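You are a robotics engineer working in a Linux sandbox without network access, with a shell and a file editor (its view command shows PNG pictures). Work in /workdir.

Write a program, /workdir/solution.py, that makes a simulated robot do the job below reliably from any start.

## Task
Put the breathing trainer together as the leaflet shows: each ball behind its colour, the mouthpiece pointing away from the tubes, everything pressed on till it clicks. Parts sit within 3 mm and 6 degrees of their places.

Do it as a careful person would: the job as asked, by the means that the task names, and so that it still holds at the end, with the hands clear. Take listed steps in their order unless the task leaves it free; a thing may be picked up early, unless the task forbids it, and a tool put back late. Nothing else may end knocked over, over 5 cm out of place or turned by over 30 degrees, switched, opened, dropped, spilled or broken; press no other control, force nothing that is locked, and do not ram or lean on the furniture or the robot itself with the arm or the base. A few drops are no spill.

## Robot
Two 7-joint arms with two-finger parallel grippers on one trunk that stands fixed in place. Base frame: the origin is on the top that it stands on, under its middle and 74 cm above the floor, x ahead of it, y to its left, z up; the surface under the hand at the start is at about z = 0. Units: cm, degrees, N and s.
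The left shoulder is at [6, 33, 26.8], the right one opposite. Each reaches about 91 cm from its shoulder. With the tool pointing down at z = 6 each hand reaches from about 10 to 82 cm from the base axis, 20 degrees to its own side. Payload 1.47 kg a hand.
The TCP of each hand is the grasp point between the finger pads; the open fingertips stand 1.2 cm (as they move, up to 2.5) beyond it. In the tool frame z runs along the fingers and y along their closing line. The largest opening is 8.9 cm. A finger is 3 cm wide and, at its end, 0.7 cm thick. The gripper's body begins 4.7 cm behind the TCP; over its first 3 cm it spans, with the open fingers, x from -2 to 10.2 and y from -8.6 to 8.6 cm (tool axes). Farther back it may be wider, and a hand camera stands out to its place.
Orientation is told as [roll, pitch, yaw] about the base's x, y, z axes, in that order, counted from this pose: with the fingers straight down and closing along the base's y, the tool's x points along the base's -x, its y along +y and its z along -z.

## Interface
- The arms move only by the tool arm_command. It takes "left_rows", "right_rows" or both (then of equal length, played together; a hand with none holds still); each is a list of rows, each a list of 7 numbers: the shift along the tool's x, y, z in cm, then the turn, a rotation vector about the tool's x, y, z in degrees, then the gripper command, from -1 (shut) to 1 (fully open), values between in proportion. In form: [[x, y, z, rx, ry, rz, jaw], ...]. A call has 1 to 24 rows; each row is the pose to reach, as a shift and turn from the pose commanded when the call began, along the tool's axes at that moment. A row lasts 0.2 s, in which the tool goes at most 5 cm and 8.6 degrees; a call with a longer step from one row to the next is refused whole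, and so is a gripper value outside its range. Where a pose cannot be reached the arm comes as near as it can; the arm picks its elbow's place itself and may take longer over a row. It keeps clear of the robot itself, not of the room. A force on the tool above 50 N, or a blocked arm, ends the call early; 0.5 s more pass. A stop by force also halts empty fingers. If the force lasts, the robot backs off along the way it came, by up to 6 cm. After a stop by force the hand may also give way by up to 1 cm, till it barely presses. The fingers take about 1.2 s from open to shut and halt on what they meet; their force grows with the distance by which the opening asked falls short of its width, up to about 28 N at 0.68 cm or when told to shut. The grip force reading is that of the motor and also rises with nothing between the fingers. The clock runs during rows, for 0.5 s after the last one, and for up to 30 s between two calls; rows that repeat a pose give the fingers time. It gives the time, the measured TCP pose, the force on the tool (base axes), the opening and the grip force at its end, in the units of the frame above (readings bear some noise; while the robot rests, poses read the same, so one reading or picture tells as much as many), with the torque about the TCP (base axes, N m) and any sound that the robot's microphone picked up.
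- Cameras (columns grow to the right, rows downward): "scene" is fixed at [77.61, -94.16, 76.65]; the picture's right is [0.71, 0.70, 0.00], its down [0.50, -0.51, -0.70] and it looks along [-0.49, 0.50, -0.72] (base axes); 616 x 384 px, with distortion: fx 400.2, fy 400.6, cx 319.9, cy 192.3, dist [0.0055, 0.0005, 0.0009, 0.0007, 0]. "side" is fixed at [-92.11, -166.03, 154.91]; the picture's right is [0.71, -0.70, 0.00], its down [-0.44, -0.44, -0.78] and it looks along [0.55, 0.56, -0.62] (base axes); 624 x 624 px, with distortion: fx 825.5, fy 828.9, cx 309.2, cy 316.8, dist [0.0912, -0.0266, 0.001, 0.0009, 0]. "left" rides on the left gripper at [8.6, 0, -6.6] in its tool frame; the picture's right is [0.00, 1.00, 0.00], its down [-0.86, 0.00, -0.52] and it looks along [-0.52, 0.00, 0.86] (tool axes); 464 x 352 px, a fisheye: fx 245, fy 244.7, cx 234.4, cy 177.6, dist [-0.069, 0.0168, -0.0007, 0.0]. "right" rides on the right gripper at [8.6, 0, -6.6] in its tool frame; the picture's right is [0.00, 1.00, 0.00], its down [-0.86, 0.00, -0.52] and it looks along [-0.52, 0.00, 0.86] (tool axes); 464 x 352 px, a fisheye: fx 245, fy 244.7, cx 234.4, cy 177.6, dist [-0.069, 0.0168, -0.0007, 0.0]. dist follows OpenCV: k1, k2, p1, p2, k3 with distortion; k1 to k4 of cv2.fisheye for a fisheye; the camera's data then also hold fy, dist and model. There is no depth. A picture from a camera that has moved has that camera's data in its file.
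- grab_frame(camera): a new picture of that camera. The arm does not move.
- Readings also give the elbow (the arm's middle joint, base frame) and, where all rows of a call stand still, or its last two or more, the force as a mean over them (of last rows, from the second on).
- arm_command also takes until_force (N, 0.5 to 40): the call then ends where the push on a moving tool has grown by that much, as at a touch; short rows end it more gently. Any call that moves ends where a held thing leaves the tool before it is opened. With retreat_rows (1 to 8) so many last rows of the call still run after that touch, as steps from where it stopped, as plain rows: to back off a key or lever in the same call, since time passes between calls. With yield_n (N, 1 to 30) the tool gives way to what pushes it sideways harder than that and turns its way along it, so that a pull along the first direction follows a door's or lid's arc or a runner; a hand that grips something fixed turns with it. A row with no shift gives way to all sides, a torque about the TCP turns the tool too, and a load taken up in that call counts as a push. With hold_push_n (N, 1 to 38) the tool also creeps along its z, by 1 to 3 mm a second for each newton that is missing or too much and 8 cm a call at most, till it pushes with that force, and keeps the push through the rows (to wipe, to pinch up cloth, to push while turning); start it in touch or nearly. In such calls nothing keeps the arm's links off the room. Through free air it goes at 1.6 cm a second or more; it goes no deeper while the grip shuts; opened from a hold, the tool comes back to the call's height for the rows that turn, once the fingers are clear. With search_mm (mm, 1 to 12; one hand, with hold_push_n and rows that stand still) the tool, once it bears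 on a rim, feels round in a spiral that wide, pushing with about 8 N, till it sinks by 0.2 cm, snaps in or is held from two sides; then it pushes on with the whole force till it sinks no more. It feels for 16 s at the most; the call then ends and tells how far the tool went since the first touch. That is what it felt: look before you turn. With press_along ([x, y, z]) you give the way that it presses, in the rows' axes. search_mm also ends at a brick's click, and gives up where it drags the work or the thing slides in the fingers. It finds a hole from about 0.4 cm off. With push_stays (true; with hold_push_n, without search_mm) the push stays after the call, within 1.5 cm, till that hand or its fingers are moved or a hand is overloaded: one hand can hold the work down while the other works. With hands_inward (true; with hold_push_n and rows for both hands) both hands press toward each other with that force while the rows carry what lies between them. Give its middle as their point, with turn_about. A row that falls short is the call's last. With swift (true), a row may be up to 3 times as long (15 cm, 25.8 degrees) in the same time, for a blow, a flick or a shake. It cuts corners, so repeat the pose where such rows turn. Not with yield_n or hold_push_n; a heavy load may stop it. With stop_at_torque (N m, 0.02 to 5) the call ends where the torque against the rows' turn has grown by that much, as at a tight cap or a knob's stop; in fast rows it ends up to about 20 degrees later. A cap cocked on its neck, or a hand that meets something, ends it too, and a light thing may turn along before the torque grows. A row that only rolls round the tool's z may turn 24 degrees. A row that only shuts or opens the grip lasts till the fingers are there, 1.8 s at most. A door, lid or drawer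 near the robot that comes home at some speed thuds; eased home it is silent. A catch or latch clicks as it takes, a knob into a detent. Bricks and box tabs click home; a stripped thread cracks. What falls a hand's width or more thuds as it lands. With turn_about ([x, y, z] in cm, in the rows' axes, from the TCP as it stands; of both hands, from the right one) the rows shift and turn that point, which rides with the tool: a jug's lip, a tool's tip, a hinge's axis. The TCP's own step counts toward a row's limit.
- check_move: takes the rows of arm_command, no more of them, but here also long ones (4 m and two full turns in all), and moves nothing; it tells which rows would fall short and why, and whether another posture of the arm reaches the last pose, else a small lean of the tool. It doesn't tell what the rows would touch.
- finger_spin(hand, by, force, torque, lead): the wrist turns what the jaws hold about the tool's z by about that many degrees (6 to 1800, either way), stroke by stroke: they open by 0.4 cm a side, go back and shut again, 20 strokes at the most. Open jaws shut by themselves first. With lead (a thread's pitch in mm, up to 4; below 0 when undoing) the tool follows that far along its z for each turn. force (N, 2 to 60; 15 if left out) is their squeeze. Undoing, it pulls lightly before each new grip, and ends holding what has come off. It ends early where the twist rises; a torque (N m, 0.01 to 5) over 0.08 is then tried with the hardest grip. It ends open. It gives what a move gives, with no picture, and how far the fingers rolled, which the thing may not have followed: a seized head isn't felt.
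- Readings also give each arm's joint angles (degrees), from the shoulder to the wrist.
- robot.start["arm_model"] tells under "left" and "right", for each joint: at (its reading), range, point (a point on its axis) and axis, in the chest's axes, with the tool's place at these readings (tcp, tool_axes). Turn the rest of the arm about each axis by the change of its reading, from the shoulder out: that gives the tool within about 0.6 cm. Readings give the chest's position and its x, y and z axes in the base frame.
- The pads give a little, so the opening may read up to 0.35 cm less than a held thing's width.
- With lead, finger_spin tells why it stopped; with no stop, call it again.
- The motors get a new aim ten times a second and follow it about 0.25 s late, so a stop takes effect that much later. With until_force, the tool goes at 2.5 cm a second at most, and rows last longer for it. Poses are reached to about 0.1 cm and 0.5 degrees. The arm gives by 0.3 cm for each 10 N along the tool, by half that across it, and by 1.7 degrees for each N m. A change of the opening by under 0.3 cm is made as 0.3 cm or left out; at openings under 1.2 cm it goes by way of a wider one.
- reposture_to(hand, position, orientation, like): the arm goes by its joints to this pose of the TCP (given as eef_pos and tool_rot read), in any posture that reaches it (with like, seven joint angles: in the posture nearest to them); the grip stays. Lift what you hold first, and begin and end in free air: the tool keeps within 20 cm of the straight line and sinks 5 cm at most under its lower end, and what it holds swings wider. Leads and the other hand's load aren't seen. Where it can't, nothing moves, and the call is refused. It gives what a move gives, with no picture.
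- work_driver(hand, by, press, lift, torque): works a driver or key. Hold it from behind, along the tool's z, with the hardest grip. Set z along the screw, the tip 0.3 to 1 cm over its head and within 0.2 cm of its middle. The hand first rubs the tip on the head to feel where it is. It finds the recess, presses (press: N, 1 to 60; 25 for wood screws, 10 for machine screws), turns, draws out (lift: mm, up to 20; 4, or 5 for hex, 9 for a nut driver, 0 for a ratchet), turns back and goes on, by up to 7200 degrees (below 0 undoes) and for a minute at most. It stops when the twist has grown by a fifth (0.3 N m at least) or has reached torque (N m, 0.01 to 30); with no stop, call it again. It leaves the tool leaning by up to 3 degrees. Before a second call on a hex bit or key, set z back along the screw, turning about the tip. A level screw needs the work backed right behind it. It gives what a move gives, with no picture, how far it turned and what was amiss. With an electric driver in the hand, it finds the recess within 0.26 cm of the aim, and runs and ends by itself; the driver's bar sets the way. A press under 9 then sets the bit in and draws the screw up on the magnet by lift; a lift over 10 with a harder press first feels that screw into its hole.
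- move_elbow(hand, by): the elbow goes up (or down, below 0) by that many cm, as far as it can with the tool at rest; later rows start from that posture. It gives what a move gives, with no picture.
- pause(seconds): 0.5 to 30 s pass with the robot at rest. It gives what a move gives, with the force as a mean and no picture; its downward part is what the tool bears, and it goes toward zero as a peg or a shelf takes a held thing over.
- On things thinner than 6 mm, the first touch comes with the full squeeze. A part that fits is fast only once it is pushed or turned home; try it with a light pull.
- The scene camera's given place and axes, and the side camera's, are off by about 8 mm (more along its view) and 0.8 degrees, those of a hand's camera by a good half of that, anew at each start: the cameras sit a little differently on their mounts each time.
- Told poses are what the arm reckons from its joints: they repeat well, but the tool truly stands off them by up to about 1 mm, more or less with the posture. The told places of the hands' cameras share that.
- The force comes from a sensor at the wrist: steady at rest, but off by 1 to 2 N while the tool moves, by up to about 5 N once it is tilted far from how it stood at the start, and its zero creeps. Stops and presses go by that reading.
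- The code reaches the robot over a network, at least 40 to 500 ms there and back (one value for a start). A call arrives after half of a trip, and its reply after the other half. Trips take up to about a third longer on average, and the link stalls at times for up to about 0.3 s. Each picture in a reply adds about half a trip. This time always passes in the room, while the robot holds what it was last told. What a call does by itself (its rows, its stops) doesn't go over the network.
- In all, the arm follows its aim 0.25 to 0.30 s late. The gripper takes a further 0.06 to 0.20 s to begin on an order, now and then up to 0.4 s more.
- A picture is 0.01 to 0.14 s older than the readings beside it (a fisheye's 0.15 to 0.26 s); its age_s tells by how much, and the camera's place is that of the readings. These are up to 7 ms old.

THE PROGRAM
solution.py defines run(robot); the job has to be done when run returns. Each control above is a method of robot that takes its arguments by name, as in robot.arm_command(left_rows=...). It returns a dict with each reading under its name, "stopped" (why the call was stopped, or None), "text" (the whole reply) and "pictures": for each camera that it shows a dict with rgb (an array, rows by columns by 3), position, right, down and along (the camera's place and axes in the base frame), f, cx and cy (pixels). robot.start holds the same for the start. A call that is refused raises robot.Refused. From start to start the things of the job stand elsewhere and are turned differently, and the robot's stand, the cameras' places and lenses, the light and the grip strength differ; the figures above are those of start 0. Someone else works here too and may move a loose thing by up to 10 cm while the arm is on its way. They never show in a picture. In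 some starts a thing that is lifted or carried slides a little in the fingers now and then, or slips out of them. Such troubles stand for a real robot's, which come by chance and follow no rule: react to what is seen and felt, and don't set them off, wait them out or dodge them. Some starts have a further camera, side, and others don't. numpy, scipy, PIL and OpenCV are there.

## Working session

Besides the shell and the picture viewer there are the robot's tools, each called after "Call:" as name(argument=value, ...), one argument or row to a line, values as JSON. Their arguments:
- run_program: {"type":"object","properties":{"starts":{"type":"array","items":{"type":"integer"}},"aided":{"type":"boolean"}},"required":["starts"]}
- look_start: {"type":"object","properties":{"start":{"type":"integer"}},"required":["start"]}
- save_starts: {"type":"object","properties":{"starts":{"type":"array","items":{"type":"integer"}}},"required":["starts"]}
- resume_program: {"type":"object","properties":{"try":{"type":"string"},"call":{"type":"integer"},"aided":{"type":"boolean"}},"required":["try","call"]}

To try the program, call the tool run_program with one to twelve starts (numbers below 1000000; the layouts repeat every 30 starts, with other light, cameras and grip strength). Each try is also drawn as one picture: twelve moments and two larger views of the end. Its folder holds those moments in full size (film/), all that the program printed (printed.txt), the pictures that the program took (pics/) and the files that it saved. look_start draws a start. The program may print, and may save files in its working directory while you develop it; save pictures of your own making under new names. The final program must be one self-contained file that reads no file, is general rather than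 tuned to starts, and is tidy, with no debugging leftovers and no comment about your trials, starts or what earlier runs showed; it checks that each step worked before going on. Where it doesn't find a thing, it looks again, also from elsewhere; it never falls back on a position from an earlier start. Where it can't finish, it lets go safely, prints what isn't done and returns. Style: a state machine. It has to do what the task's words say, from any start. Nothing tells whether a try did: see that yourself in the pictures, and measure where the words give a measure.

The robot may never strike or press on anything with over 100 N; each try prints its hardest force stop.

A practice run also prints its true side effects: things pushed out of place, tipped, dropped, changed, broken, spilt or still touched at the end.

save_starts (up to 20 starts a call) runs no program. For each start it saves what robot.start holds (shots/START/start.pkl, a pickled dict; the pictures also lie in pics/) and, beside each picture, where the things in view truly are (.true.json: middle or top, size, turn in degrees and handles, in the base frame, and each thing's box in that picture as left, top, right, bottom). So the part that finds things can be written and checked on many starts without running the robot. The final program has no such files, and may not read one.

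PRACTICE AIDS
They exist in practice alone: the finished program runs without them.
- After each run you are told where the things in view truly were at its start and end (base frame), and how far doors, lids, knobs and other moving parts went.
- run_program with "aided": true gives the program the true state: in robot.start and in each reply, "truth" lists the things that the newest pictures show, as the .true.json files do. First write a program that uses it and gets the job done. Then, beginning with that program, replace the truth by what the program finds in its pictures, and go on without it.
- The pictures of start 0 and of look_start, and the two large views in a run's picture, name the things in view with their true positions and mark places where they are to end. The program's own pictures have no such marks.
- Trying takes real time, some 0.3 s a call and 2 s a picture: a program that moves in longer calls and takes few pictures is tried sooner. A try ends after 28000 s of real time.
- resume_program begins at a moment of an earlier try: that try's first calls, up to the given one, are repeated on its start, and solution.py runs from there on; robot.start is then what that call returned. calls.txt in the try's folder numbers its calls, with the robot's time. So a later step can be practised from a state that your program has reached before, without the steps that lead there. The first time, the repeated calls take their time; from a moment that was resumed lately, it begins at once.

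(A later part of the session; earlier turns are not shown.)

```bash
cd /workdir && cat src/h_job.py; cat dev/hook_log.py
```

```text
# ---------------------------------------------------------------- the job

SURVEY_SPOTS = ((26, -74), (33, -56), (24, -38), (33, -20), (24, -2), (30, 12))
MOST_PROBES = 14
MOST_TRIES = 4
MOST_SETBACKS = 10


class State(Enum):
    PREPARE = auto()
    SURVEY = auto()
    STUDY_BASE = auto()
    CHOOSE = auto()
    FIND = auto()
    VERIFY = auto()
    PICK = auto()
    CARRY = auto()
    ALIGN = auto()
    DROP_IN = auto()
    FEEL = auto()
    SQUARE_UP = auto()
    PRESS_ON = auto()
    SET_DOWN = auto()
    CHECK = auto()
    PUSH_HOME = auto()
    RECOVER = auto()
    INSPECT = auto()
    GIVE_UP = auto()
    DONE = auto()


def outward(point):
    """The heading at which the camera stands beyond a point, seen from the arm's foot."""
    return bearing(np.subtract(point[:2], SHOULDER[:2]))


def around(point, reach):
    return point[:2] - reach, point[:2] + reach


def dot_colours(base, views):
    """The colours of the base's three dots, in the order of the sockets."""
    dots = apply(base.pose, [(*dot, DOT_TOP) for dot in DOTS])
    strength = {colour: sum(read(view.channel(colour), view.pixels(dots)).clip(0) for view in views)
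                for colour in COLOURS}
    return max(permutations(COLOURS), key=lambda order: sum(strength[colour][i] for i, colour in enumerate(order)))


def ball_colour(frame, view):
    """How much a view's picture looks like a ball, not like the blue base, at a place in a tube."""
    points = apply(frame, np.vstack([circle(0.3, 0.3), circle(0.6, 0.3)]))
    return np.median(read(view.channel("paint"), view.pixels(points)))


class Job:
    """The state machine. Each state is a method that returns the next state."""

    def __init__(self, robot):
        self.robot, self.arm, self.lens, self.scene = robot, Arm(robot), Lens(robot.start), Scene()
        self.survey_views = []
        self.steps = []
        self.plan = None
        self.hold = None
        self.place = None
        self.sought = None
        self.doubted = None
        self.maybe_in_seat = False
        self.setbacks = 0
        self.failed = []
        self.tries = 0

    def run(self):
        state = State.PREPARE
        while state is not State.DONE:
            try:
                state = getattr(self, state.name.lower())()
            except (Trouble, self.robot.Refused) as trouble:
                print(f"{state.name.lower()}: {trouble}")
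                self.setbacks += 1
                state = State.RECOVER if self.setbacks <= MOST_SETBACKS else State.GIVE_UP

    # ---- helpers

    @property
    def step(self):
        return self.steps[len(self.scene.seated)]

    @property
    def base(self):
        return self.scene.of_kind(BASE)[0]

    def wanted(self, kind):
        """How many things of a kind should be lying about."""
        left = sum(step.kind is kind for step in self.steps[len(self.scene.seated):])
        held = bool(self.hold) and self.plan.thing.kind is kind
        return (1 if kind is BASE or kind is TRAY else left) - held

    def hand(self):
        gap = round(self.arm.gap, 1)
        return laden(gap, self.hold.kind, self.hold.pose) if self.hold else hand_balls(gap)

    def way_obstacles(self):
        low = self.hold and carry_height(self.hold.kind) < TALLEST
        return Obstacles(self.scene.solids()) if low else self.scene.overhead()

    def swing_to(self, joints):
        travel(self.arm, joints, self.hand(), self.way_obstacles())

    def rise(self):
        """Goes straight up till the hand and its load are over everything."""
        rise = max(rise_for(self.arm.tool, self.hand(), carry_height(self.hold.kind) if self.hold else TALLEST),
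                   rise_for(self.arm.tool, hand_balls(round(self.arm.gap, 1)), TALLEST))
        if rise > 0.3:
            self.arm.reach(shifted(self.arm.tool, UP * rise), within=1.0)

    def look(self):
        """Takes a picture, and with it measures how a held part sits."""
        view = View(self.arm.picture(), self.lens, self.arm.gap)
        if self.hold:
            self.hold.update(view, self.scene.blockers())
            view.blockers += bodies_at(view.tool @ self.hold.pose, self.hold.kind.shape)
        return view

    def look_at(self, point, headings, distance, slant):
        """The views of a point from those of the headings that the arm can get to."""
        views = []
        for heading in headings:
            joints = view_posture(point, heading, distance, slant, self.hand(), self.way_obstacles())
            if joints is not None:
                with suppress(NoWay):
                    self.swing_to(joints)
                    views.append(self.look())
        return views

    def look_over_table(self):
        spots = SURVEY_SPOTS if self.arm.tool[1, 3] < SHOULDER[1] else SURVEY_SPOTS[::-1]
        return [view for spot in spots for view in self.look_at(np.r_[spot, 0], [outward(spot) / 2], 42, 0)]

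    def searches(self, places):
        """Ever wider looks for something that may be at one of some places, as (views, area) pairs."""
        for headings, place in product(np.array([(-50, 50), (140, -140)]), places):
            yield self.look_at(np.r_[place[:2], 4], outward(place) + headings, 27, 22), around(place, 16)
        yield self.look_over_table(), TABLE_AREA
        cells = self.scene.grid.points()[10::22, 10::22][ndimage.maximum_filter(self.scene.bare, 9)[10::22, 10::22]]
        for cell in sorted(cells, key=lambda cell: norm(cell - (places or cells)[0])):
            yield self.look_at(cell + 4 * UP, [outward(cell)], 25, 15), around(cell, 13)

    def miss(self, thing):
        """Forgets a thing that is not where it was, and has it looked for."""
        self.scene.forget(thing)
        self.scene.missed.append(thing)
        raise Trouble(f"the {thing.kind.name} is not where it was")

    def follow(self, thing, views):
        """Measures a thing anew; the last of the views must show it."""
        if not self.scene.track(thing, views):
            self.miss(thing)

    def aim(self):
        """The tool pose that brings the held part to its place."""
        return (self.base.pose if self.plan.to_seat else np.eye(4)) @ self.place @ inv(self.hold.pose)

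    def height(self):
        """How far the held part is above its place."""
        return self.arm.tool[2, 3] - self.aim()[2, 3]

    def let_go(self):
        self.arm.ease_off()
        width, self.hold = self.hold.grip.width, None
        self.arm.open_to(width + RELEASE)
        self.rise()

    def step_done(self):
        self.scene.last_seen.pop(self.step.kind.name, None)
        self.scene.seated.append(self.step)
        self.maybe_in_seat, self.setbacks, self.failed = False, 0, []
        return State.CHOOSE

    def off_seat(self):
        """The shift and turn of the held part from its seat, as a new look shows them."""
        self.follow(self.base, [self.look()])
        return step_between(self.base.pose @ self.place, self.arm.tool @ self.hold.pose)

    # ---- states

    def prepare(self):
        self.arm.rise_and_park_left()
        return State.SURVEY

    def survey(self):
        views = self.survey_views = self.look_over_table()
        self.lens.cast = colour_cast(views)
        self.scene.map_table(views)
        self.scene.update(views, TABLE_AREA, [(BASE, 1)])
        return State.CHOOSE

    def study_base(self):
        """Looks at the base from all round, to learn the dots' colours and how the camera sits."""
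        base, views = self.base, []
        for heading, distance, slant in ((-170, 24, 20), (-90, 24, 20), (0, 24, 20), (-90, 38, 0)):
            views += self.look_at(base.centre, [bearing(base.pose[:3, 0]) + heading], distance, slant)
            if not believable(BASE, fit_shape(BASE.shape, base.pose, views[-1:], NEAR_FLOOR, spans=(12, 8, 4, 2))):
                self.miss(base)
        self.lens.offset = np.eye(4)
        fit = fit_shape(BASE.shape, base.pose, views, ON_FLOOR, spans=(12, 8, 4, 3, 2), calibrate=True)
        if fit.score < BASE.least_score + 0.1:
            self.miss(base)
        base.pose = fit.pose
        self.steps = leaflet_steps(dot_colours(base, views))
        kinds = [TRAY, COVER, FILTER, MOUTHPIECE, *BALLS.values()]
        self.scene.update(self.survey_views, TABLE_AREA, [(kind, 1) for kind in kinds])
        return State.CHOOSE

    def choose(self):
        if not self.scene.of_kind(BASE) and not (self.hold and self.plan.thing.kind is BASE):
            self.sought = BASE
            return State.FIND
        if not self.steps:
            return State.STUDY_BASE
        if self.hold:
            return State.CARRY
        if self.maybe_in_seat:
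            return State.CHECK
        if len(self.scene.seated) == len(self.steps):
            return State.INSPECT
        things = self.scene.of_kind(self.step.kind)
        if not things:
            self.sought = self.step.kind
            return State.FIND
        things.sort(key=lambda thing: apart(thing.pose, self.base.pose))
        for thing in things:
            self.plan = plan_next(self.scene, thing, self.steps, self.failed)
            if not (thing.is_sure or self.plan and self.plan.to_seat):
                self.doubted = thing
                return State.VERIFY
            if self.plan:
                return State.PICK
        self.miss(things[0])

    def find(self):
        kinds = [BASE, TRAY, COVER, FILTER, MOUTHPIECE, *BALLS.values(), TUBE] if self.steps else [BASE]
        places = [self.scene.last_seen[self.sought.name]] if self.sought.name in self.scene.last_seen else []
        if TRAY_TOP in self.sought.rests[0].floors:
            places += [tray.centre for tray in self.scene.of_kind(TRAY)]
        for views, area in self.searches(places):
            self.scene.update(views, area, [(kind, self.wanted(kind)) for kind in kinds])
            if self.scene.of_kind(self.sought):
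                return State.CHOOSE
        self.scene.missed.clear()
        self.setbacks += MOST_SETBACKS // 3
        raise Trouble(f"the {self.sought.name} is nowhere to be seen")

    def verify(self):
        """Has a close look at a thing before anything is moved for its sake."""
        thing = self.doubted
        views = self.look_at(thing.centre, outward(thing.centre) + np.array([-70, 70]), 20, 18)
        if not (views and (self.scene.track(thing, views) or self.scene.track(thing, views[::-1]))):
            self.miss(thing)
        return State.CHOOSE

    def pick(self):
        thing, route = self.plan.thing, self.plan.route
        hold = inv(route.pick.tool) @ route.pick.part
        self.failed.append(route.pick.tool)
        self.arm.open_to(route.grip.width + OPENING)
        self.swing_to(route.pick.hover)
        views = [self.look()]
        self.follow(thing, views)
        if apart(thing.pose @ inv(hold), route.pick.tool) > 0.8:
            raise Trouble(f"the {thing.kind.name} has shifted")
        top = skin(put(thing.pose, route.kind.solids))[:, 2].max()
        tool = thing.pose @ inv(hold)
        self.arm.reach(shifted(tool, UP * rise_for(tool, self.hand(), top - 0.5)), TOUCH)
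        self.follow(thing, views + [self.look()])
        self.arm.land(thing.pose @ inv(hold))
        self.arm.close_on(route.grip.width)
        self.failed.pop()
        hold = inv(self.arm.tool) @ thing.pose
        hold = shifted(hold, apply(hold, route.grip.point) * (0, -1, 0))
        self.hold, self.tries = Hold(route, hold, self.look(), self.scene.blockers(thing)), 0
        self.scene.loose.remove(thing)
        self.rise()
        return State.CARRY

    def carry(self):
        self.look()
        self.tries += 1
        hold, route, visit = self.hold, self.plan.route, None
        goal = self.base.pose @ self.step.release if self.plan.to_seat else route.place.part
        if self.tries <= MOST_TRIES:
            visit = plan_place(hold.kind, hold.grip, hold.pose, goal, Obstacles(self.scene.solids()), SLACK, self.failed)
        if not visit:
            self.plan = self.plan._replace(to_seat=False)
            back = route.pick._replace(part=route.pick.tool @ hold.pose)
            visit = self.tries <= MOST_TRIES + 2 and plan_parking(self.scene, hold, self.arm.tool[:3, 3]) or back
        self.failed.append(visit.tool)
        self.place = inv(self.base.pose) @ visit.part if self.plan.to_seat else visit.part
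        self.swing_to(visit.hover)
        return State.ALIGN if self.plan.to_seat else State.SET_DOWN

    def align(self):
        kind, hovering = self.step.kind, self.aim()
        views = [self.look()]
        self.follow(self.base, views)
        if norm(step_between(hovering, self.aim()) * (1, 1, 1, 0.15, 0.15, 0.15)) > 1.2:
            raise Trouble(f"the base or the {kind.name} has shifted")
        self.arm.reach(shifted(self.aim(), UP * (kind.entry + 1.4)), TOUCH)
        self.follow(self.base, views + [self.look()])
        return State.FEEL if kind.force else State.DROP_IN

    def drop_in(self):
        self.arm.land(self.aim())
        self.follow(self.base, [self.look()])
        if apart(self.arm.tool, self.aim()) > 0.6:
            raise Trouble(f"the {self.hold.kind.name} is not over its tube")
        self.maybe_in_seat = True
        self.let_go()
        return State.CHECK

    def feel(self):
        """Lowers the part at one spot after another till it enters its seat."""
        kind, tip, probes = self.step.kind, self.hold.pose[:3, 3], []
        self.arm.clicked, rim = False, kind.entry
        for _ in range(MOST_PROBES):
            over = shifted(self.aim(), np.r_[next_probe(probes), rim + (0.4 if probes else 0.75)])
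            self.arm.reach(over, TOUCH, within=0.08, tip=tip)
            bearing_point = self.arm.bear_down(self.height() + 0.5, tip)
            if self.height() < -0.7:
                raise Trouble(f"the {kind.name} met nothing at its seat")
            if kind is COVER and self.height() > rim - ENTERED:
                self.arm.feel_in(kind.force + 5)
            if self.arm.clicked or self.height() < rim - ENTERED:
                return State.SQUARE_UP if self.hold.grip.rolls else State.PRESS_ON
            place = apply(self.arm.tool, tip) - apply(self.aim(), tip)
            probes.append(Probe(place[:2], place[2], bearing_point * (1 if kind is MOUTHPIECE else -1)))
            rim = max(rim, place[2])
            self.arm.glide(shifted(self.arm.tool, UP * (rim + 0.7 - self.height())))
            if kind is COVER:
                break
        raise Trouble(f"the {kind.name} did not find its seat")

    def square_up(self):
        """Turns an entered part about its axis till it points the right way."""
        for _ in range(4):
            self.arm.ease_off()
            twist = self.off_seat()[5]
            if abs(twist) < 2 or self.arm.clicked:
                return State.PRESS_ON
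            axis = pose(apply(self.arm.tool, self.hold.pose[:3, 3]))
            self.arm.glide(axis @ level(yaw=-twist) @ inv(axis) @ self.arm.tool)
        raise Trouble(f"the {self.step.kind.name} does not point the right way")

    def press_on(self):
        kind = self.step.kind
        for force in (kind.force + 5, kind.force + 13):
            if not self.arm.clicked:
                self.arm.sink(max(self.height(), 0) + 0.15, force - max(self.arm.force[2], 0))
        if not self.arm.clicked:
            miss = self.off_seat()
            if norm(miss[:2]) > 0.5 or miss[2] > kind.entry - ENTERED or norm(miss[3:5]) > 6:
                raise Trouble(f"the {kind.name} did not go home")
        self.maybe_in_seat = True
        self.let_go()
        return self.step_done() if self.arm.clicked else State.CHECK

    def set_down(self):
        thing = self.plan.thing
        self.look()
        self.arm.reach(shifted(self.aim(), UP * 2), TOUCH)
        self.look()
        if self.arm.glide(shifted(self.aim(), UP * 0.7), TOUCH) and not self.arm.sink(2.0, 2.5):
            raise Trouble(f"the {thing.kind.name} did not come to rest")
        thing.pose = self.place
        self.scene.add(thing)
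        self.setbacks += 1
        self.failed.pop()
        self.let_go()
        return State.CHOOSE if self.setbacks <= MOST_SETBACKS else State.GIVE_UP

    def check(self):
        """Looks whether a part that has left the hand without a click is in its seat."""
        step = self.step
        for heading in (-90, -120):
            centre = apply(self.base.pose @ step.seat, step.kind.shape[0].centre)
            views = self.look_at(centre, [bearing(self.base.pose[:3, 0]) + heading], 22, 40)
            self.follow(self.base, views)
            if step.kind.form == "ball":
                if ball_colour(self.base.pose @ step.seat, views[0]) > -0.02:
                    return self.step_done()
            else:
                fit, offset = self.scene.misfit(step, views)
                if believable(step.kind, fit) and norm(offset[:2]) < 0.5 and norm(offset[3:]) < 8:
                    return State.PUSH_HOME
        self.maybe_in_seat = False
        self.scene.last_seen.setdefault(step.kind.name, centre)
        return State.CHOOSE

    def push_home(self):
        """Presses with the shut fingertips on a part that stands in its seat."""
        kind = self.step.kind
        visit = plan_push(kind, self.base.pose @ self.step.seat, Obstacles(self.scene.solids()))
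        if not visit:
            raise Trouble(f"there is no room to press on the {kind.name}")
        self.arm.open_to(0)
        self.swing_to(visit.hover)
        self.arm.reach(shifted(visit.tool, UP * kind.entry), TOUCH)
        self.arm.clicked = False
        self.arm.sink(kind.entry + 1.0, 36)
        self.rise()
        if not self.arm.clicked:
            raise Trouble(f"the {kind.name} did not click home")
        return self.step_done()

    def recover(self):
        if self.hold and not self.arm.held_width:
            self.scene.last_seen[self.plan.thing.kind.name] = apply(self.arm.tool, self.hold.pose[:3, 3])
            self.hold, self.maybe_in_seat = None, self.plan.to_seat
        if not self.hold and self.arm.jaw == -1 and self.arm.gap > 0.5:
            self.arm.open_to(self.arm.gap + RELEASE)
        self.rise()
        return State.CHOOSE if self.survey_views else State.PREPARE

    def inspect(self):
        views = self.look_at(self.base.centre + 5 * UP, bearing(self.base.pose[:3, 0]) + np.array([-130, -50]), 24, 35)
        self.follow(self.base, views)
        for step in self.steps:
            self.scene.misfit(step, views)
        print("The breathing trainer is put together.")
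        return State.DONE

    def give_up(self):
        """Puts down what is held, takes the hand clear and tells what is left."""
        with suppress(Trouble, self.robot.Refused):
            visit = self.hold and self.arm.held_width and plan_parking(self.scene, self.hold, self.arm.tool[:3, 3])
            if visit:
                self.rise()
                self.swing_to(visit.hover)
        with suppress(Trouble, self.robot.Refused):
            if self.hold and self.arm.held_width:
                self.arm.glide(shifted(self.arm.tool, -UP * self.arm.tool[2, 3]), touch=3)
        with suppress(Trouble, self.robot.Refused):
            self.hold = None
            self.arm.open_to(self.arm.gap + RELEASE)
            self.rise()
        print("Not done:", ", ".join(step.name for step in self.steps[len(self.scene.seated):]) or "everything")
        return State.DONE


def run(robot):
    Job(robot).run()
import pickle, time, traceback
class Recorder:
    def __init__(s, robot):
        s.r=robot; s.start=robot.start; s.Refused=robot.Refused; s.f=open('calls.pkl','wb'); s.n=0; s.last=robot.start; s.truth=robot.start.get('truth') or []
        pickle.dump(robot.start,s.f)
    def __getattr__(s,name):
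        def call(**kw):
            s.n+=1
            try: r=getattr(s.r,name)(**kw)
            except s.Refused as e:
                pickle.dump((name,kw,str(e)),s.f); s.f.flush(); raise
            pickle.dump((name,kw,{k:v for k,v in r.items() if k!='pictures' or name=='grab_frame'}),s.f); s.f.flush()
            s.last=r
            if name=='grab_frame': s.truth=r.get('truth') or []
            return r
        return call
LOG=open('log.txt','w')
def L(*a): print(*a,file=LOG,flush=True)
TN={'base':'trainer base','tray':'peg drainer','tube':'clear tube','cover':'trainer cover','filter':'air filter'}
TC={'base':(0,0,6.85),'tray':(0,0,1),'tube':(0,0,5.75),'cover':(0,0,.9),'filter':(0,0,1.92),'mouthpiece':(0,-1.05,1.55)}
def f2(v): return '['+' '.join('%.2f'%x for x in v)+']'
def terr(kind,F,axes=np.eye(3)):
    c=apply(F,TC.get(kind.name,(0,0,0))); T=[t for t in REC.truth if t['name']==TN.get(kind.name,kind.name)]
    if not T: return 'at '+f2(c)
    t=min(T,key=lambda t:norm(c-t['centre']))
    return 'err '+f2((c-t['centre'])@axes)+(' dyaw %.1f'%wrap(bearing(F[:3,0])-t['yaw']) if not kind.form and t['tilt']<20 else '')+(' tilt %.1f/%d'%(between(F[:3,2],UP),t['tilt']) if kind.form!='ball' and kind.name!='base' else '')
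def wrapf(owner,name,after):
    f=getattr(owner,name) if not isinstance(owner,dict) else owner[name]
    def g(*a,**k):
        r=f(*a,**k); after(r,*a,**k); return r
    if isinstance(owner,dict): owner[name]=g
    else: setattr(owner,name,g)
LASTFIT=[]; _bc=ball_colour
wrapf(globals(),'fit_shape',lambda r,*a,**k:LASTFIT.append(r))
def scores(n): 
    s=' '.join('%.2f/%d'%(f.score,f.seen) for f in LASTFIT[-n:]); LASTFIT.clear(); return s
wrapf(Scene,'track',lambda r,s,t,v:L('   track',t.kind.name,r,scores(3),terr(t.kind,t.pose)))
wrapf(Scene,'spot',lambda r,s,k,v,a:L('   spot',k.name,len(v),'views',f2(sorted([f.score for f in LASTFIT],reverse=True)[:5]),scores(1)and'',[terr(k,t.pose) for t in r[:4]]))
wrapf(Scene,'misfit',lambda r,s,st,v:L('   misfit',st.name,scores(1),f2(r[1]),terr(st.kind,r[0].pose)))
wrapf(Scene,'map_table',lambda r,s,v:L('   leaflet',f2(apply(s.leaflet.frame,(-6,-20,-15.5))),s.leaflet is not UNKNOWN_LEAFLET))
def dmove(h,a,b):
    return f2(np.r_[apply(b,h.grip.point)-apply(a,h.grip.point),np.degrees(Rotation.from_matrix(b[:3,:3]@a[:3,:3].T).as_rotvec())])
_init=Hold.__init__; _upd=Hold.update
def hinit(h,route,frame,v,bl):
    _init(h,route,frame,v,bl); L('   hold0',scores(1),'%.2f'%h.first_match,'bias',dmove(h,h.pose,h.bias@h.pose),terr(h.kind,v.tool@h.pose,v.tool[:3,:3]))
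def hupd(h,v,bl):
    LASTFIT.clear(); old=h.pose; m=h._match(v,bl); _upd(h,v,bl); n=len(LASTFIT)
    if not n: return L('   hold same',m and '%.2f'%m,terr(h.kind,v.tool@h.pose,v.tool[:3,:3]),'n',REC.n)
    f=LASTFIT[0]; LASTFIT.clear(); n=(n,round(float(m),2))
    L('   hold',n,'%.2f/%d'%(f.score,f.seen),'saw',dmove(h,old,inv(h.bias)@inv(v.tool)@f.pose),'' if old is h.pose else 'SLID '+dmove(h,old,h.pose),'gap',JOB.arm.gap,terr(h.kind,v.tool@h.pose,v.tool[:3,:3]),'n',REC.n)
Hold.__init__=hinit; Hold.update=hupd
wrapf(globals(),'ball_colour',lambda r,f,v:L('   ballcolour %.3f'%r,'others',f2([_bc(JOB.base.pose@s.seat,v) for s in JOB.steps[3:6]]),terr(JOB.step.kind,f)))
wrapf(globals(),'plan_next',lambda r,*a:L('   plan',r and (r.thing.kind.name,r.to_seat,'lean %d>%d cost %.1f'%(between(r.route.pick.tool[:3,2],-UP),between(r.route.place.tool[:3,2],-UP),r.route.cost),f2(r.route.pick.part[:3,3]),f2(r.route.place.part[:3,3]))))
def short(a): return f2(apply(a.tool,JOB.hold.pose[:3,3])-apply(JOB.aim(),JOB.hold.pose[:3,3])) if JOB.hold else f2(a.tool[:3,3])
wrapf(Arm,'sink',lambda r,a,*b:b[1]>2.6 and L('   sink',r,f2(b),'short',short(a),'F',REC.last['right_ft_force'],re.findall('heard:.*',REC.last['text']),'n',REC.n))
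wrapf(Arm,'bear_down',lambda r,a,*b:L('   bear 0 short',short(a),'cop',f2(r),'F',REC.last['right_ft_force'],'snap'*a.clicked,'n',REC.n))
wrapf(Job,'off_seat',lambda r,j:L('   off_seat',f2(r)))
wrapf(Arm,'feel_in',lambda r,a,f:L('   feel',f,'short',f2(apply(a.tool,JOB.hold.pose[:3,3])-apply(JOB.aim(),JOB.hold.pose[:3,3])),'went',re.findall('first touch: (.*)',REC.last['text']),re.findall('heard:.*',REC.last['text']),(REC.last['stopped'] or '')[31:90],'t',REC.last['t'],'n',REC.n))
wrapf(Arm,'close_on',lambda r,a,w:L('   closed',a.gap,REC.last['right_finger_force'],REC.last['right_ft_force']))
wrapf(Job,'study_base',lambda r,j:L('   lens',f2(step_between(np.eye(4),j.lens.offset)),f2(j.lens.cast),terr(BASE,j.base.pose),[s.name for s in j.steps[3:6]]))
def logged(name):
    f=getattr(Job,name)
    def g(s):
        L(name.upper(),'call',REC.n,'t',REC.last.get('t'),'cpu %.0f'%time.process_time()); LASTFIT.clear()
        try: return f(s)
        except Exception as e:
            L('   !!',type(e).__name__,e,'| call',REC.n,'tool',f2(s.arm.tool[:3,3]),'gap',s.arm.gap,REC.last.get('stopped'),REC.last.get('right_ft_force'))
            if not isinstance(e,(Trouble,REC.Refused)): L(traceback.format_exc())
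            raise
    setattr(Job,name,g)
for st in State:
    if st is not State.DONE: logged(st.name.lower())
def run(robot):
    global REC,JOB
    REC=Recorder(robot); JOB=Job(REC); JOB.run()
```

Call:
run_program(
  starts=[101,102,103,104,105,106,107,108,109,110],
  aided=true,
)

```text
start 101: the program ran to its end; ended at 1005 s after 685 calls; force stops 0; side effects: none; picture: runs/025_start101/film.png
truly, at the start (base frame, cm): trainer base middle [26.7, -46.2, 6.9], turned -6.0 degrees; red ball middle [18.6, -33.6, 1.7], turned -172.0 degrees; yellow ball middle [17.0, -21.7, 1.7], turned -172.0 degrees; green ball middle [17.8, -27.6, 1.7], turned -172.0 degrees; clear tube middle [24.9, -20.6, 6.4], turned -172.0 degrees; clear tube middle [25.7, -26.6, 6.4], turned -172.0 degrees; clear tube middle [26.5, -32.5, 6.4], turned -172.0 degrees; trainer cover middle [40.5, -73.6, 0.9], turned 104.0 degrees; air filter middle [12.1, -54.1, 1.9], turned 40.0 degrees; mouthpiece middle [26.3, -72.4, 1.2], turned 36.0 degrees; red lead middle [38.4, -1.3, 0.2]; blue lead middle [38.4, -10.3, 0.2]; lead chart middle [59.1, 16.0, 8.9], turned -90.0 degrees; red plug middle [23.7, -3.6, 0.6], turned -90.0 degrees; blue plug middle [23.7, -8.0, 0.6], turned -90.0 degrees; red plug middle [23.7, 1.0, 0.6], turned -90.0 degrees
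truly, at the end (base frame, cm): trainer base middle [26.9, -46.2, 6.9], turned -6.0 degrees; red ball middle [22.3, -43.2, 2.7], turned 19.0 degrees; yellow ball middle [26.1, -43.6, 2.7], turned 0.0 degrees; green ball middle [29.8, -44.0, 2.7], turned 148.0 degrees; clear tube middle [29.8, -44.1, 7.4], turned -111.0 degrees; clear tube middle [26.0, -43.7, 7.4], turned -171.0 degrees; clear tube middle [22.3, -43.4, 7.4], turned 160.0 degrees; trainer cover middle [27.1, -43.8, 13.4], turned -5.0 degrees; air filter middle [31.4, -49.7, 3.5], turned 19.0 degrees; mouthpiece middle [16.3, -60.9, 1.3], turned -61.0 degrees; lead chart middle [59.1, 16.0, 8.9], turned -90.0 degrees; red lead middle [38.4, -1.3, 0.2]; pad board middle [30.5, 16.0, 1.4], turned -90.0 degrees; blue lead middle [38.4, -10.3, 0.2]; red plug middle [23.7, 1.0, 0.6], turned -90.0 degrees; red plug middle [23.7, -3.6, 0.6], turned -90.0 degrees
press_on: the mouthpiece did not go home
pick: the mouthpiece is not where it was
pick: the mouthpiece is not where it was
find: the mouthpiece is nowhere to be seen
find: the mouthpiece is nowhere to be seen
Not done: mouthpiece

start 102: the program ran to its end; ended at 500 s after 329 calls; force stops 0; side effects: none; picture: runs/025_start102/film.png
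truly, at the start (base frame, cm): trainer base middle [19.1, -54.2, 6.9], turned -23.0 degrees; red ball middle [23.9, -35.1, 1.7], turned -54.0 degrees; yellow ball middle [19.9, -24.6, 1.7], turned -178.0 degrees; green ball middle [20.1, -30.6, 1.7], turned -178.0 degrees; clear tube middle [27.9, -24.3, 6.4], turned -178.0 degrees; clear tube middle [28.1, -30.3, 6.4], turned -178.0 degrees; clear tube middle [28.3, -36.3, 6.4], turned -178.0 degrees; trainer cover middle [34.9, -57.3, 0.9], turned -96.0 degrees; air filter middle [3.1, -51.1, 1.9], turned -58.0 degrees; mouthpiece middle [22.1, -83.0, 1.6], turned -32.0 degrees; red lead middle [33.4, -6.3, 0.2]; blue lead middle [33.4, -15.3, 0.2]; lead chart middle [54.1, 11.0, 8.9], turned -90.0 degrees; filter holder middle [22.0, -69.0, 0.5], turned -90.0 degrees; red plug middle [18.7, -8.6, 0.6], turned -90.0 degrees; red plug middle [18.7, -4.0, 0.6], turned -90.0 degrees
truly, at the end (base frame, cm): trainer base middle [19.2, -54.4, 6.9], turned -23.0 degrees; red ball middle [15.6, -50.2, 2.7], turned -176.0 degrees; yellow ball middle [19.1, -51.7, 2.7], turned -119.0 degrees; green ball middle [22.6, -53.1, 2.7], turned 142.0 degrees; clear tube middle [22.6, -53.2, 7.4], turned 51.0 degrees; clear tube middle [19.1, -51.7, 7.4], turned 111.0 degrees; clear tube middle [15.6, -50.3, 7.4], turned 142.0 degrees; trainer cover middle [20.1, -52.2, 13.4], turned -23.0 degrees; air filter middle [22.5, -59.0, 3.5], turned -51.0 degrees; mouthpiece middle [22.0, -60.0, 6.0], turned -23.0 degrees; filter holder middle [22.0, -69.0, 0.5], turned -90.0 degrees; leaflet middle [50.9, -60.8, 13.3], turned -90.0 degrees; peg drainer middle [24.2, -30.7, 1.0], turned -88.0 degrees
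The breathing trainer is put together.

start 103: the program ran to its end; ended at 553 s after 376 calls; force stops 0; side effects: none; picture: runs/025_start103/film.png
truly, at the start (base frame, cm): trainer base middle [31.5, -49.0, 6.9], turned 129.0 degrees; red ball middle [21.0, -32.6, 1.7], turned -176.0 degrees; yellow ball middle [20.3, -20.6, 1.7], turned -176.0 degrees; green ball middle [24.5, -27.3, 1.7], turned 143.0 degrees; clear tube middle [28.3, -20.1, 6.4], turned -176.0 degrees; clear tube middle [28.6, -26.1, 6.4], turned -176.0 degrees; clear tube middle [29.0, -32.1, 6.4], turned -176.0 degrees; trainer cover middle [36.9, -76.3, 0.9], turned 175.0 degrees; air filter middle [15.0, -65.8, 1.9], turned -14.0 degrees; mouthpiece middle [24.2, -73.4, 1.2], turned -70.0 degrees; red lead middle [38.4, -1.3, 0.2]; blue lead middle [38.5, -10.3, 0.2]; red plug middle [23.7, -3.6, 0.6], turned -90.0 degrees; blue plug middle [23.7, -8.0, 0.6], turned -90.0 degrees; red plug middle [23.7, 1.0, 0.6], turned -90.0 degrees; blue plug middle [23.7, -12.6, 0.6], turned -90.0 degrees
truly, at the end (base frame, cm): trainer base middle [31.5, -49.1, 6.9], turned 129.0 degrees; red ball middle [32.7, -54.4, 2.7], turned 88.0 degrees; yellow ball middle [30.3, -51.4, 2.7], turned -172.0 degrees; green ball middle [27.9, -48.5, 2.7], turned 75.0 degrees; clear tube middle [27.9, -48.5, 7.4], turned 159.0 degrees; clear tube middle [30.3, -51.4, 7.4], turned 83.0 degrees; clear tube middle [32.7, -54.4, 7.4], turned -165.0 degrees; trainer cover middle [29.6, -50.6, 13.4], turned 129.0 degrees; air filter middle [30.8, -43.5, 3.5], turned 85.0 degrees; mouthpiece middle [31.6, -42.8, 6.0], turned 128.0 degrees; leaflet middle [57.6, -46.4, 13.3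], turned -88.0 degrees; filter holder middle [27.0, -64.0, 0.5], turned -90.0 degrees; peg drainer middle [24.6, -26.4, 1.0], turned -86.0 degrees; blue plug middle [23.7, -12.6, 0.6], turned -90.0 degrees; blue lead middle [38.5, -10.3, 0.2]; blue plug middle [23.7, -8.0, 0.6], turned -90.0 degrees
The breathing trainer is put together.

start 104: the program ran to its end; ended at 577 s after 350 calls; force stops 0; side effects: none; picture: runs/025_start104/film.png
truly, at the start (base frame, cm): trainer base middle [24.8, -49.0, 6.9], turned 69.0 degrees; red ball middle [22.8, -28.8, 1.7], turned 145.0 degrees; yellow ball middle [29.6, -16.6, 1.7], turned 24.0 degrees; green ball middle [26.2, -23.9, 1.7], turned 145.0 degrees; clear tube middle [36.2, -23.5, 6.4], turned 145.0 degrees; clear tube middle [32.8, -28.4, 6.4], turned 145.0 degrees; clear tube middle [29.4, -33.4, 6.4], turned 145.0 degrees; trainer cover middle [11.6, -61.8, 0.9], turned 90.0 degrees; air filter middle [38.4, -51.6, 1.9], turned -64.0 degrees; mouthpiece middle [19.1, -71.7, 1.2], turned -29.0 degrees; red lead middle [38.4, -1.3, 0.2]; blue lead middle [38.5, -10.3, 0.2]; red plug middle [23.7, -3.6, 0.6], turned -90.0 degrees; red plug middle [23.7, 1.0, 0.6], turned -90.0 degrees; blue plug middle [23.7, -8.0, 0.6], turned -90.0 degrees; blue plug middle [23.7, -12.6, 0.6], turned -90.0 degrees
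truly, at the end (base frame, cm): trainer base middle [25.0, -48.9, 6.9], turned 69.0 degrees; red ball middle [21.0, -52.6, 2.7], turned 158.0 degrees; yellow ball middle [22.4, -49.0, 2.7], turned 54.0 degrees; green ball middle [23.7, -45.6, 2.7], turned 5.0 degrees; clear tube middle [23.7, -45.6, 7.4], turned -155.0 degrees; clear tube middle [22.3, -49.1, 7.4], turned 159.0 degrees; clear tube middle [21.0, -52.7, 7.4], turned 115.0 degrees; trainer cover middle [22.7, -48.1, 13.4], turned 69.0 degrees; air filter middle [29.5, -45.5, 3.5], turned -40.0 degrees; mouthpiece middle [30.5, -45.9, 6.0], turned 69.0 degrees; filter holder middle [27.0, -64.0, 0.5], turned -90.0 degrees; peg drainer middle [29.5, -26.2, 1.0], turned -125.0 degrees; leaflet middle [59.0, -47.2, 13.3], turned -92.0 degrees; blue plug middle [23.7, -12.6, 0.6], turned -90.0 degrees; blue lead middle [38.5, -10.3, 0.2]; blue plug middle [23.7, -8.0, 0.6], turned -90.0 degrees
The breathing trainer is put together.

start 105: the program ran to its end; ended at 891 s after 544 calls; force stops 0; side effects: none; picture: runs/025_start105/film.png
truly, at the start (base frame, cm): trainer base middle [18.0, -16.1, 6.9], turned 179.0 degrees; red ball middle [10.1, 4.4, 1.7], turned 151.0 degrees; yellow ball middle [15.9, 14.9, 1.7], turned 151.0 degrees; green ball middle [13.0, 9.6, 1.7], turned 151.0 degrees; clear tube middle [22.9, 11.1, 6.4], turned 151.0 degrees; clear tube middle [20.0, 5.8, 6.4], turned 151.0 degrees; clear tube middle [17.2, 0.5, 6.4], turned 151.0 degrees; trainer cover middle [34.1, -7.3, 0.9], turned -93.0 degrees; air filter middle [35.0, -34.4, 1.9], turned 172.0 degrees; mouthpiece middle [14.5, -40.4, 1.6], turned -39.0 degrees; leaflet middle [53.8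, -17.3, 13.3], turned -91.0 degrees; filter holder middle [22.0, -29.0, 0.5], turned -90.0 degrees; blue lead middle [33.5, 24.7, 0.2]; peg drainer middle [16.5, 7.7, 1.0], turned -119.0 degrees
truly, at the end (base frame, cm): trainer base middle [17.8, -16.2, 6.9], turned 178.0 degrees; red ball middle [22.7, -18.7, 2.7], turned 122.0 degrees; yellow ball middle [18.8, -18.7, 2.7], turned 61.0 degrees; green ball middle [15.1, -18.6, 2.7], turned -42.0 degrees; clear tube middle [15.1, -18.5, 7.4], turned 88.0 degrees; clear tube middle [18.9, -18.7, 7.4], turned -48.0 degrees; clear tube middle [22.7, -18.8, 7.4], turned 28.0 degrees; trainer cover middle [17.8, -18.6, 13.4], turned 178.0 degrees; air filter middle [13.2, -13.1, 3.5], turned -174.0 degrees; mouthpiece middle [13.2, -12.0, 6.0], turned 179.0 degrees; filter holder middle [22.0, -29.0, 0.5], turned -90.0 degrees; peg drainer middle [16.5, 7.7, 1.0], turned -119.0 degrees; leaflet middle [53.8, -17.3, 13.3], turned -91.0 degrees; blue plug middle [18.7, 22.4, 0.6], turned -90.0 degrees
verify: the mouthpiece is not where it was
verify: the mouthpiece is not where it was
find: the mouthpiece is nowhere to be seen
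verify: the mouthpiece is not where it was
The breathing trainer is put together.

start 106: the program ran to its end; ended at 613 s after 336 calls; force stops 0; side effects: none; picture: runs/025_start106/film.png
truly, at the start (base frame, cm): trainer base middle [30.0, -48.6, 6.9], turned 8.0 degrees; red ball middle [19.4, -30.2, 1.7], turned 157.0 degrees; yellow ball middle [24.2, -19.2, 1.7], turned 157.0 degrees; green ball middle [20.5, -23.1, 1.7], turned -39.0 degrees; clear tube middle [31.5, -22.4, 6.4], turned 157.0 degrees; clear tube middle [29.1, -27.9, 6.4], turned 157.0 degrees; clear tube middle [26.8, -33.4, 6.4], turned 157.0 degrees; trainer cover middle [46.1, -69.0, 0.9], turned 172.0 degrees; air filter middle [12.1, -52.4, 1.9], turned -27.0 degrees; mouthpiece middle [20.1, -75.9, 1.6], turned -68.0 degrees; red lead middle [38.4, -1.3, 0.2]; blue lead middle [38.4, -10.3, 0.2]; lead chart middle [59.1, 16.0, 8.9], turned -90.0 degrees; filter holder middle [27.0, -64.0, 0.5], turned -90.0 degrees; red plug middle [23.7, 1.0, 0.6], turned -90.0 degrees; red plug middle [23.7, -3.6, 0.6], turned -90.0 degrees
truly, at the end (base frame, cm): trainer base middle [29.8, -48.6, 6.9], turned 8.0 degrees; red ball middle [24.6, -46.8, 2.7], turned 127.0 degrees; yellow ball middle [28.4, -46.2, 2.7], turned 5.0 degrees; green ball middle [32.2, -45.9, 2.7], turned -55.0 degrees; clear tube middle [32.2, -45.8, 7.4], turned 112.0 degrees; clear tube middle [28.4, -46.3, 7.4], turned 142.0 degrees; clear tube middle [24.6, -46.8, 7.4], turned 98.0 degrees; trainer cover middle [29.5, -46.2, 13.4], turned 7.0 degrees; air filter middle [34.9, -50.9, 3.5], turned -80.0 degrees; mouthpiece middle [35.1, -51.9, 6.0], turned 8.0 degrees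; filter holder middle [27.0, -64.0, 0.5], turned -90.0 degrees; leaflet middle [55.0, -39.1, 13.3], turned -102.0 degrees; peg drainer middle [25.3, -26.2, 1.0], turned -114.0 degrees; blue plug middle [23.7, -12.6, 0.6], turned -90.0 degrees
pick: the cover is not where it was
The breathing trainer is put together.

start 107: the program ran to its end; ended at 1228 s after 797 calls; force stops 0; side effects: none; picture: runs/025_start107/film.png
truly, at the start (base frame, cm): trainer base middle [21.0, -53.0, 6.9], turned -87.0 degrees; red ball middle [23.1, -38.3, 1.7], turned -158.0 degrees; yellow ball middle [18.6, -27.2, 1.7], turned -158.0 degrees; green ball middle [22.0, -30.7, 1.7], turned 94.0 degrees; clear tube middle [26.0, -24.2, 6.4], turned -158.0 degrees; clear tube middle [28.2, -29.8, 6.4], turned -158.0 degrees; clear tube middle [30.5, -35.3, 6.4], turned -158.0 degrees; trainer cover middle [34.1, -73.5, 0.9], turned 103.0 degrees; air filter middle [9.2, -59.6, 1.9], turned 4.0 degrees; mouthpiece middle [10.6, -75.0, 1.6], turned -34.0 degrees; red lead middle [33.4, -6.3, 0.2]; filter holder middle [22.0, -69.0, 0.5], turned -90.0 degrees; blue lead middle [33.5, -15.3, 0.2]; lead chart middle [54.1, 11.0, 8.9], turned -90.0 degrees; red plug middle [18.7, -4.0, 0.6], turned -90.0 degrees; red plug middle [18.7, -8.6, 0.6], turned -90.0 degrees
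truly, at the end (base frame, cm): trainer base middle [21.0, -53.0, 6.9], turned -87.0 degrees; red ball middle [23.1, -48.0, 2.7], turned 72.0 degrees; yellow ball middle [23.4, -51.7, 2.7], turned 19.0 degrees; green ball middle [23.5, -55.6, 2.7], turned -13.0 degrees; clear tube middle [23.5, -55.6, 7.4], turned 107.0 degrees; clear tube middle [23.4, -51.8, 7.4], turned -133.0 degrees; clear tube middle [23.2, -48.0, 7.4], turned -132.0 degrees; trainer cover middle [23.4, -52.9, 13.4], turned -87.0 degrees; air filter middle [18.3, -57.9, 3.5], turned -39.0 degrees; mouthpiece middle [9.9, -62.2, 1.5], turned -124.0 degrees; muscle stimulator middle [31.0, 35.5, 3.7], turned -90.0 degrees; pad board middle [25.5, 11.0, 1.4], turned -90.0 degrees; lead chart middle [54.1, 11.0, 8.9], turned -90.0 degrees; red lead middle [33.4, -6.3, 0.2]; red plug middle [18.7, -4.0, 0.6], turned -90.0 degrees; red plug middle [18.7, -8.6, 0.6], turned -90.0 degrees
pick: the part slipped out of the fingers
pick: the part slipped out of the fingers
pick: the mouthpiece is not where it was
find: the mouthpiece is nowhere to be seen
pick: the fingers closed to 2.5 cm, not 4.6
pick: the mouthpiece is not where it was
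verify: the mouthpiece is not where it was
find: the mouthpiece is nowhere to be seen
Not done: mouthpiece

start 108: the program ran to its end; ended at 534 s after 320 calls; force stops 0; side effects: none; picture: runs/025_start108/film.png
truly, at the start (base frame, cm): trainer base middle [18.9, -13.3, 6.9], turned 6.0 degrees; red ball middle [12.6, 2.6, 1.7], turned 173.0 degrees; yellow ball middle [14.0, 14.5, 1.7], turned 173.0 degrees; green ball middle [13.3, 8.5, 1.7], turned 173.0 degrees; clear tube middle [22.0, 13.5, 6.4], turned 173.0 degrees; clear tube middle [21.2, 7.6, 6.4], turned 173.0 degrees; clear tube middle [20.5, 1.6, 6.4], turned 173.0 degrees; trainer cover middle [35.7, -30.3, 0.9], turned 87.0 degrees; air filter middle [24.0, -47.1, 1.9], turned 32.0 degrees; mouthpiece middle [27.2, -39.9, 1.6], turned -62.0 degrees; leaflet middle [53.8, -13.4, 13.3], turned -90.0 degrees; filter holder middle [22.0, -29.0, 0.5], turned -90.0 degrees; blue lead middle [33.5, 24.7, 0.2]; peg drainer middle [17.3, 8.1, 1.0], turned -97.0 degrees
truly, at the end (base frame, cm): trainer base middle [19.0, -13.4, 6.9], turned 6.0 degrees; red ball middle [13.8, -11.5, 2.7], turned 158.0 degrees; yellow ball middle [17.6, -11.1, 2.7], turned -37.0 degrees; green ball middle [21.5, -10.7, 2.7], turned -8.0 degrees; clear tube middle [21.4, -10.7, 7.4], turned -8.0 degrees; clear tube middle [17.6, -11.1, 7.4], turned -54.0 degrees; clear tube middle [13.9, -11.5, 7.4], turned -143.0 degrees; trainer cover middle [18.7, -11.0, 13.4], turned 6.0 degrees; air filter middle [24.1, -15.8, 3.5], turned 53.0 degrees; mouthpiece middle [24.2, -16.9, 6.0], turned 4.0 degrees; filter holder middle [22.0, -29.0, 0.5], turned -90.0 degrees; peg drainer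 middle [17.3, 8.0, 1.0], turned -97.0 degrees; leaflet middle [53.8, -13.4, 13.3], turned -90.0 degrees; blue plug middle [18.7, 22.4, 0.6], turned -90.0 degrees
The breathing trainer is put together.

start 109: the program ran to its end; ended at 555 s after 379 calls; force stops 0; side effects: none; picture: runs/025_start109/film.png
truly, at the start (base frame, cm): trainer base middle [23.5, -39.9, 6.9], turned -149.0 degrees; red ball middle [17.5, -23.7, 1.7], turned -163.0 degrees; yellow ball middle [13.8, -12.1, 1.7], turned -162.0 degrees; green ball middle [24.0, -24.4, 1.7], turned -74.0 degrees; clear tube middle [21.4, -9.7, 6.4], turned -162.0 degrees; clear tube middle [23.3, -15.4, 6.4], turned -162.0 degrees; clear tube middle [25.1, -21.1, 6.4], turned -162.0 degrees; trainer cover middle [38.4, -48.9, 0.9], turned 105.0 degrees; air filter middle [37.5, -36.9, 1.9], turned 158.0 degrees; mouthpiece middle [18.6, -55.1, 1.2], turned 56.0 degrees; blue lead middle [38.5, -0.3, 0.2]; red lead middle [38.4, 8.7, 0.2]; filter holder middle [27.0, -54.0, 0.5], turned -90.0 degrees; blue plug middle [23.7, -2.6, 0.6], turned -90.0 degrees; blue plug middle [23.7, 2.0, 0.6], turned -90.0 degrees; red plug middle [23.7, 6.4, 0.6], turned -90.0 degrees
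truly, at the end (base frame, cm): trainer base middle [23.5, -39.9, 6.9], turned -149.0 degrees; red ball middle [17.5, -23.7, 1.7], turned -163.0 degrees; yellow ball middle [13.8, -12.1, 1.7], turned -162.0 degrees; green ball middle [24.0, -24.4, 1.7], turned -74.0 degrees; clear tube middle [21.4, -9.7, 6.4], turned -162.0 degrees; clear tube middle [23.3, -15.4, 6.4], turned -162.0 degrees; clear tube middle [25.1, -21.1, 6.4], turned -162.0 degrees; trainer cover middle [38.4, -48.9, 0.9], turned 105.0 degrees; air filter middle [37.5, -36.9, 1.9], turned 158.0 degrees; mouthpiece middle [18.6, -55.1, 1.2], turned 56.0 degrees; red lead middle [38.4, 8.7, 0.2]; lead chart middle [59.1, 26.0, 8.9], turned -90.0 degrees; blue lead middle [38.5, -0.3, 0.2]; pad board middle [30.5, 26.0, 1.4], turned -90.0 degrees; red plug middle [23.7, 11.0, 0.6], turned -90.0 degrees; red plug middle [23.7, 6.4, 0.6], turned -90.0 degrees
study_base: the base is not where it was
study_base: the base is not where it was
find: the base is nowhere to be seen
study_base: the base is not where it was
study_base: the base is not where it was
find: the base is nowhere to be seen
Not done: everything

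start 110: the program ran to its end; ended at 552 s after 329 calls; force stops 0; side effects: none; picture: runs/025_start110/film.png
truly, at the start (base frame, cm): trainer base middle [17.8, -51.0, 6.9], turned -103.0 degrees; red ball middle [21.2, -35.1, 1.7], turned 174.0 degrees; yellow ball middle [22.4, -23.1, 1.7], turned 174.0 degrees; green ball middle [20.4, -27.6, 1.7], turned -79.0 degrees; clear tube middle [30.4, -23.9, 6.4], turned 174.0 degrees; clear tube middle [29.8, -29.9, 6.4], turned 174.0 degrees; clear tube middle [29.2, -35.9, 6.4], turned 174.0 degrees; trainer cover middle [33.8, -67.8, 0.9], turned 86.0 degrees; air filter middle [37.0, -47.6, 1.9], turned -22.0 degrees; mouthpiece middle [19.0, -73.2, 1.6], turned -63.0 degrees; red lead middle [38.4, -1.3, 0.2]; lead chart middle [59.1, 16.0, 8.9], turned -90.0 degrees; blue lead middle [38.5, -10.3, 0.2]; red plug middle [23.7, 1.0, 0.6], turned -90.0 degrees; red plug middle [23.7, -3.6, 0.6], turned -90.0 degrees; pad board middle [30.5, 16.0, 1.4], turned -90.0 degrees
truly, at the end (base frame, cm): trainer base middle [18.0, -51.0, 6.9], turned -104.0 degrees; red ball middle [21.4, -46.7, 2.7], turned 2.0 degrees; yellow ball middle [20.6, -50.6, 2.7], turned -6.0 degrees; green ball middle [19.7, -54.2, 2.7], turned 146.0 degrees; clear tube middle [19.6, -54.2, 7.4], turned -75.0 degrees; clear tube middle [20.6, -50.5, 7.4], turned -179.0 degrees; clear tube middle [21.5, -46.8, 7.4], turned -179.0 degrees; trainer cover middle [20.3, -51.6, 13.4], turned -103.0 degrees; air filter middle [13.9, -54.9, 3.5], turned -96.0 degrees; mouthpiece middle [12.9, -54.7, 6.0], turned -105.0 degrees; filter holder middle [27.0, -64.0, 0.5], turned -90.0 degrees; peg drainer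 middle [25.7, -29.6, 1.0], turned -96.0 degrees; leaflet middle [55.4, -43.9, 13.3], turned -87.0 degrees
The breathing trainer is put together.
```

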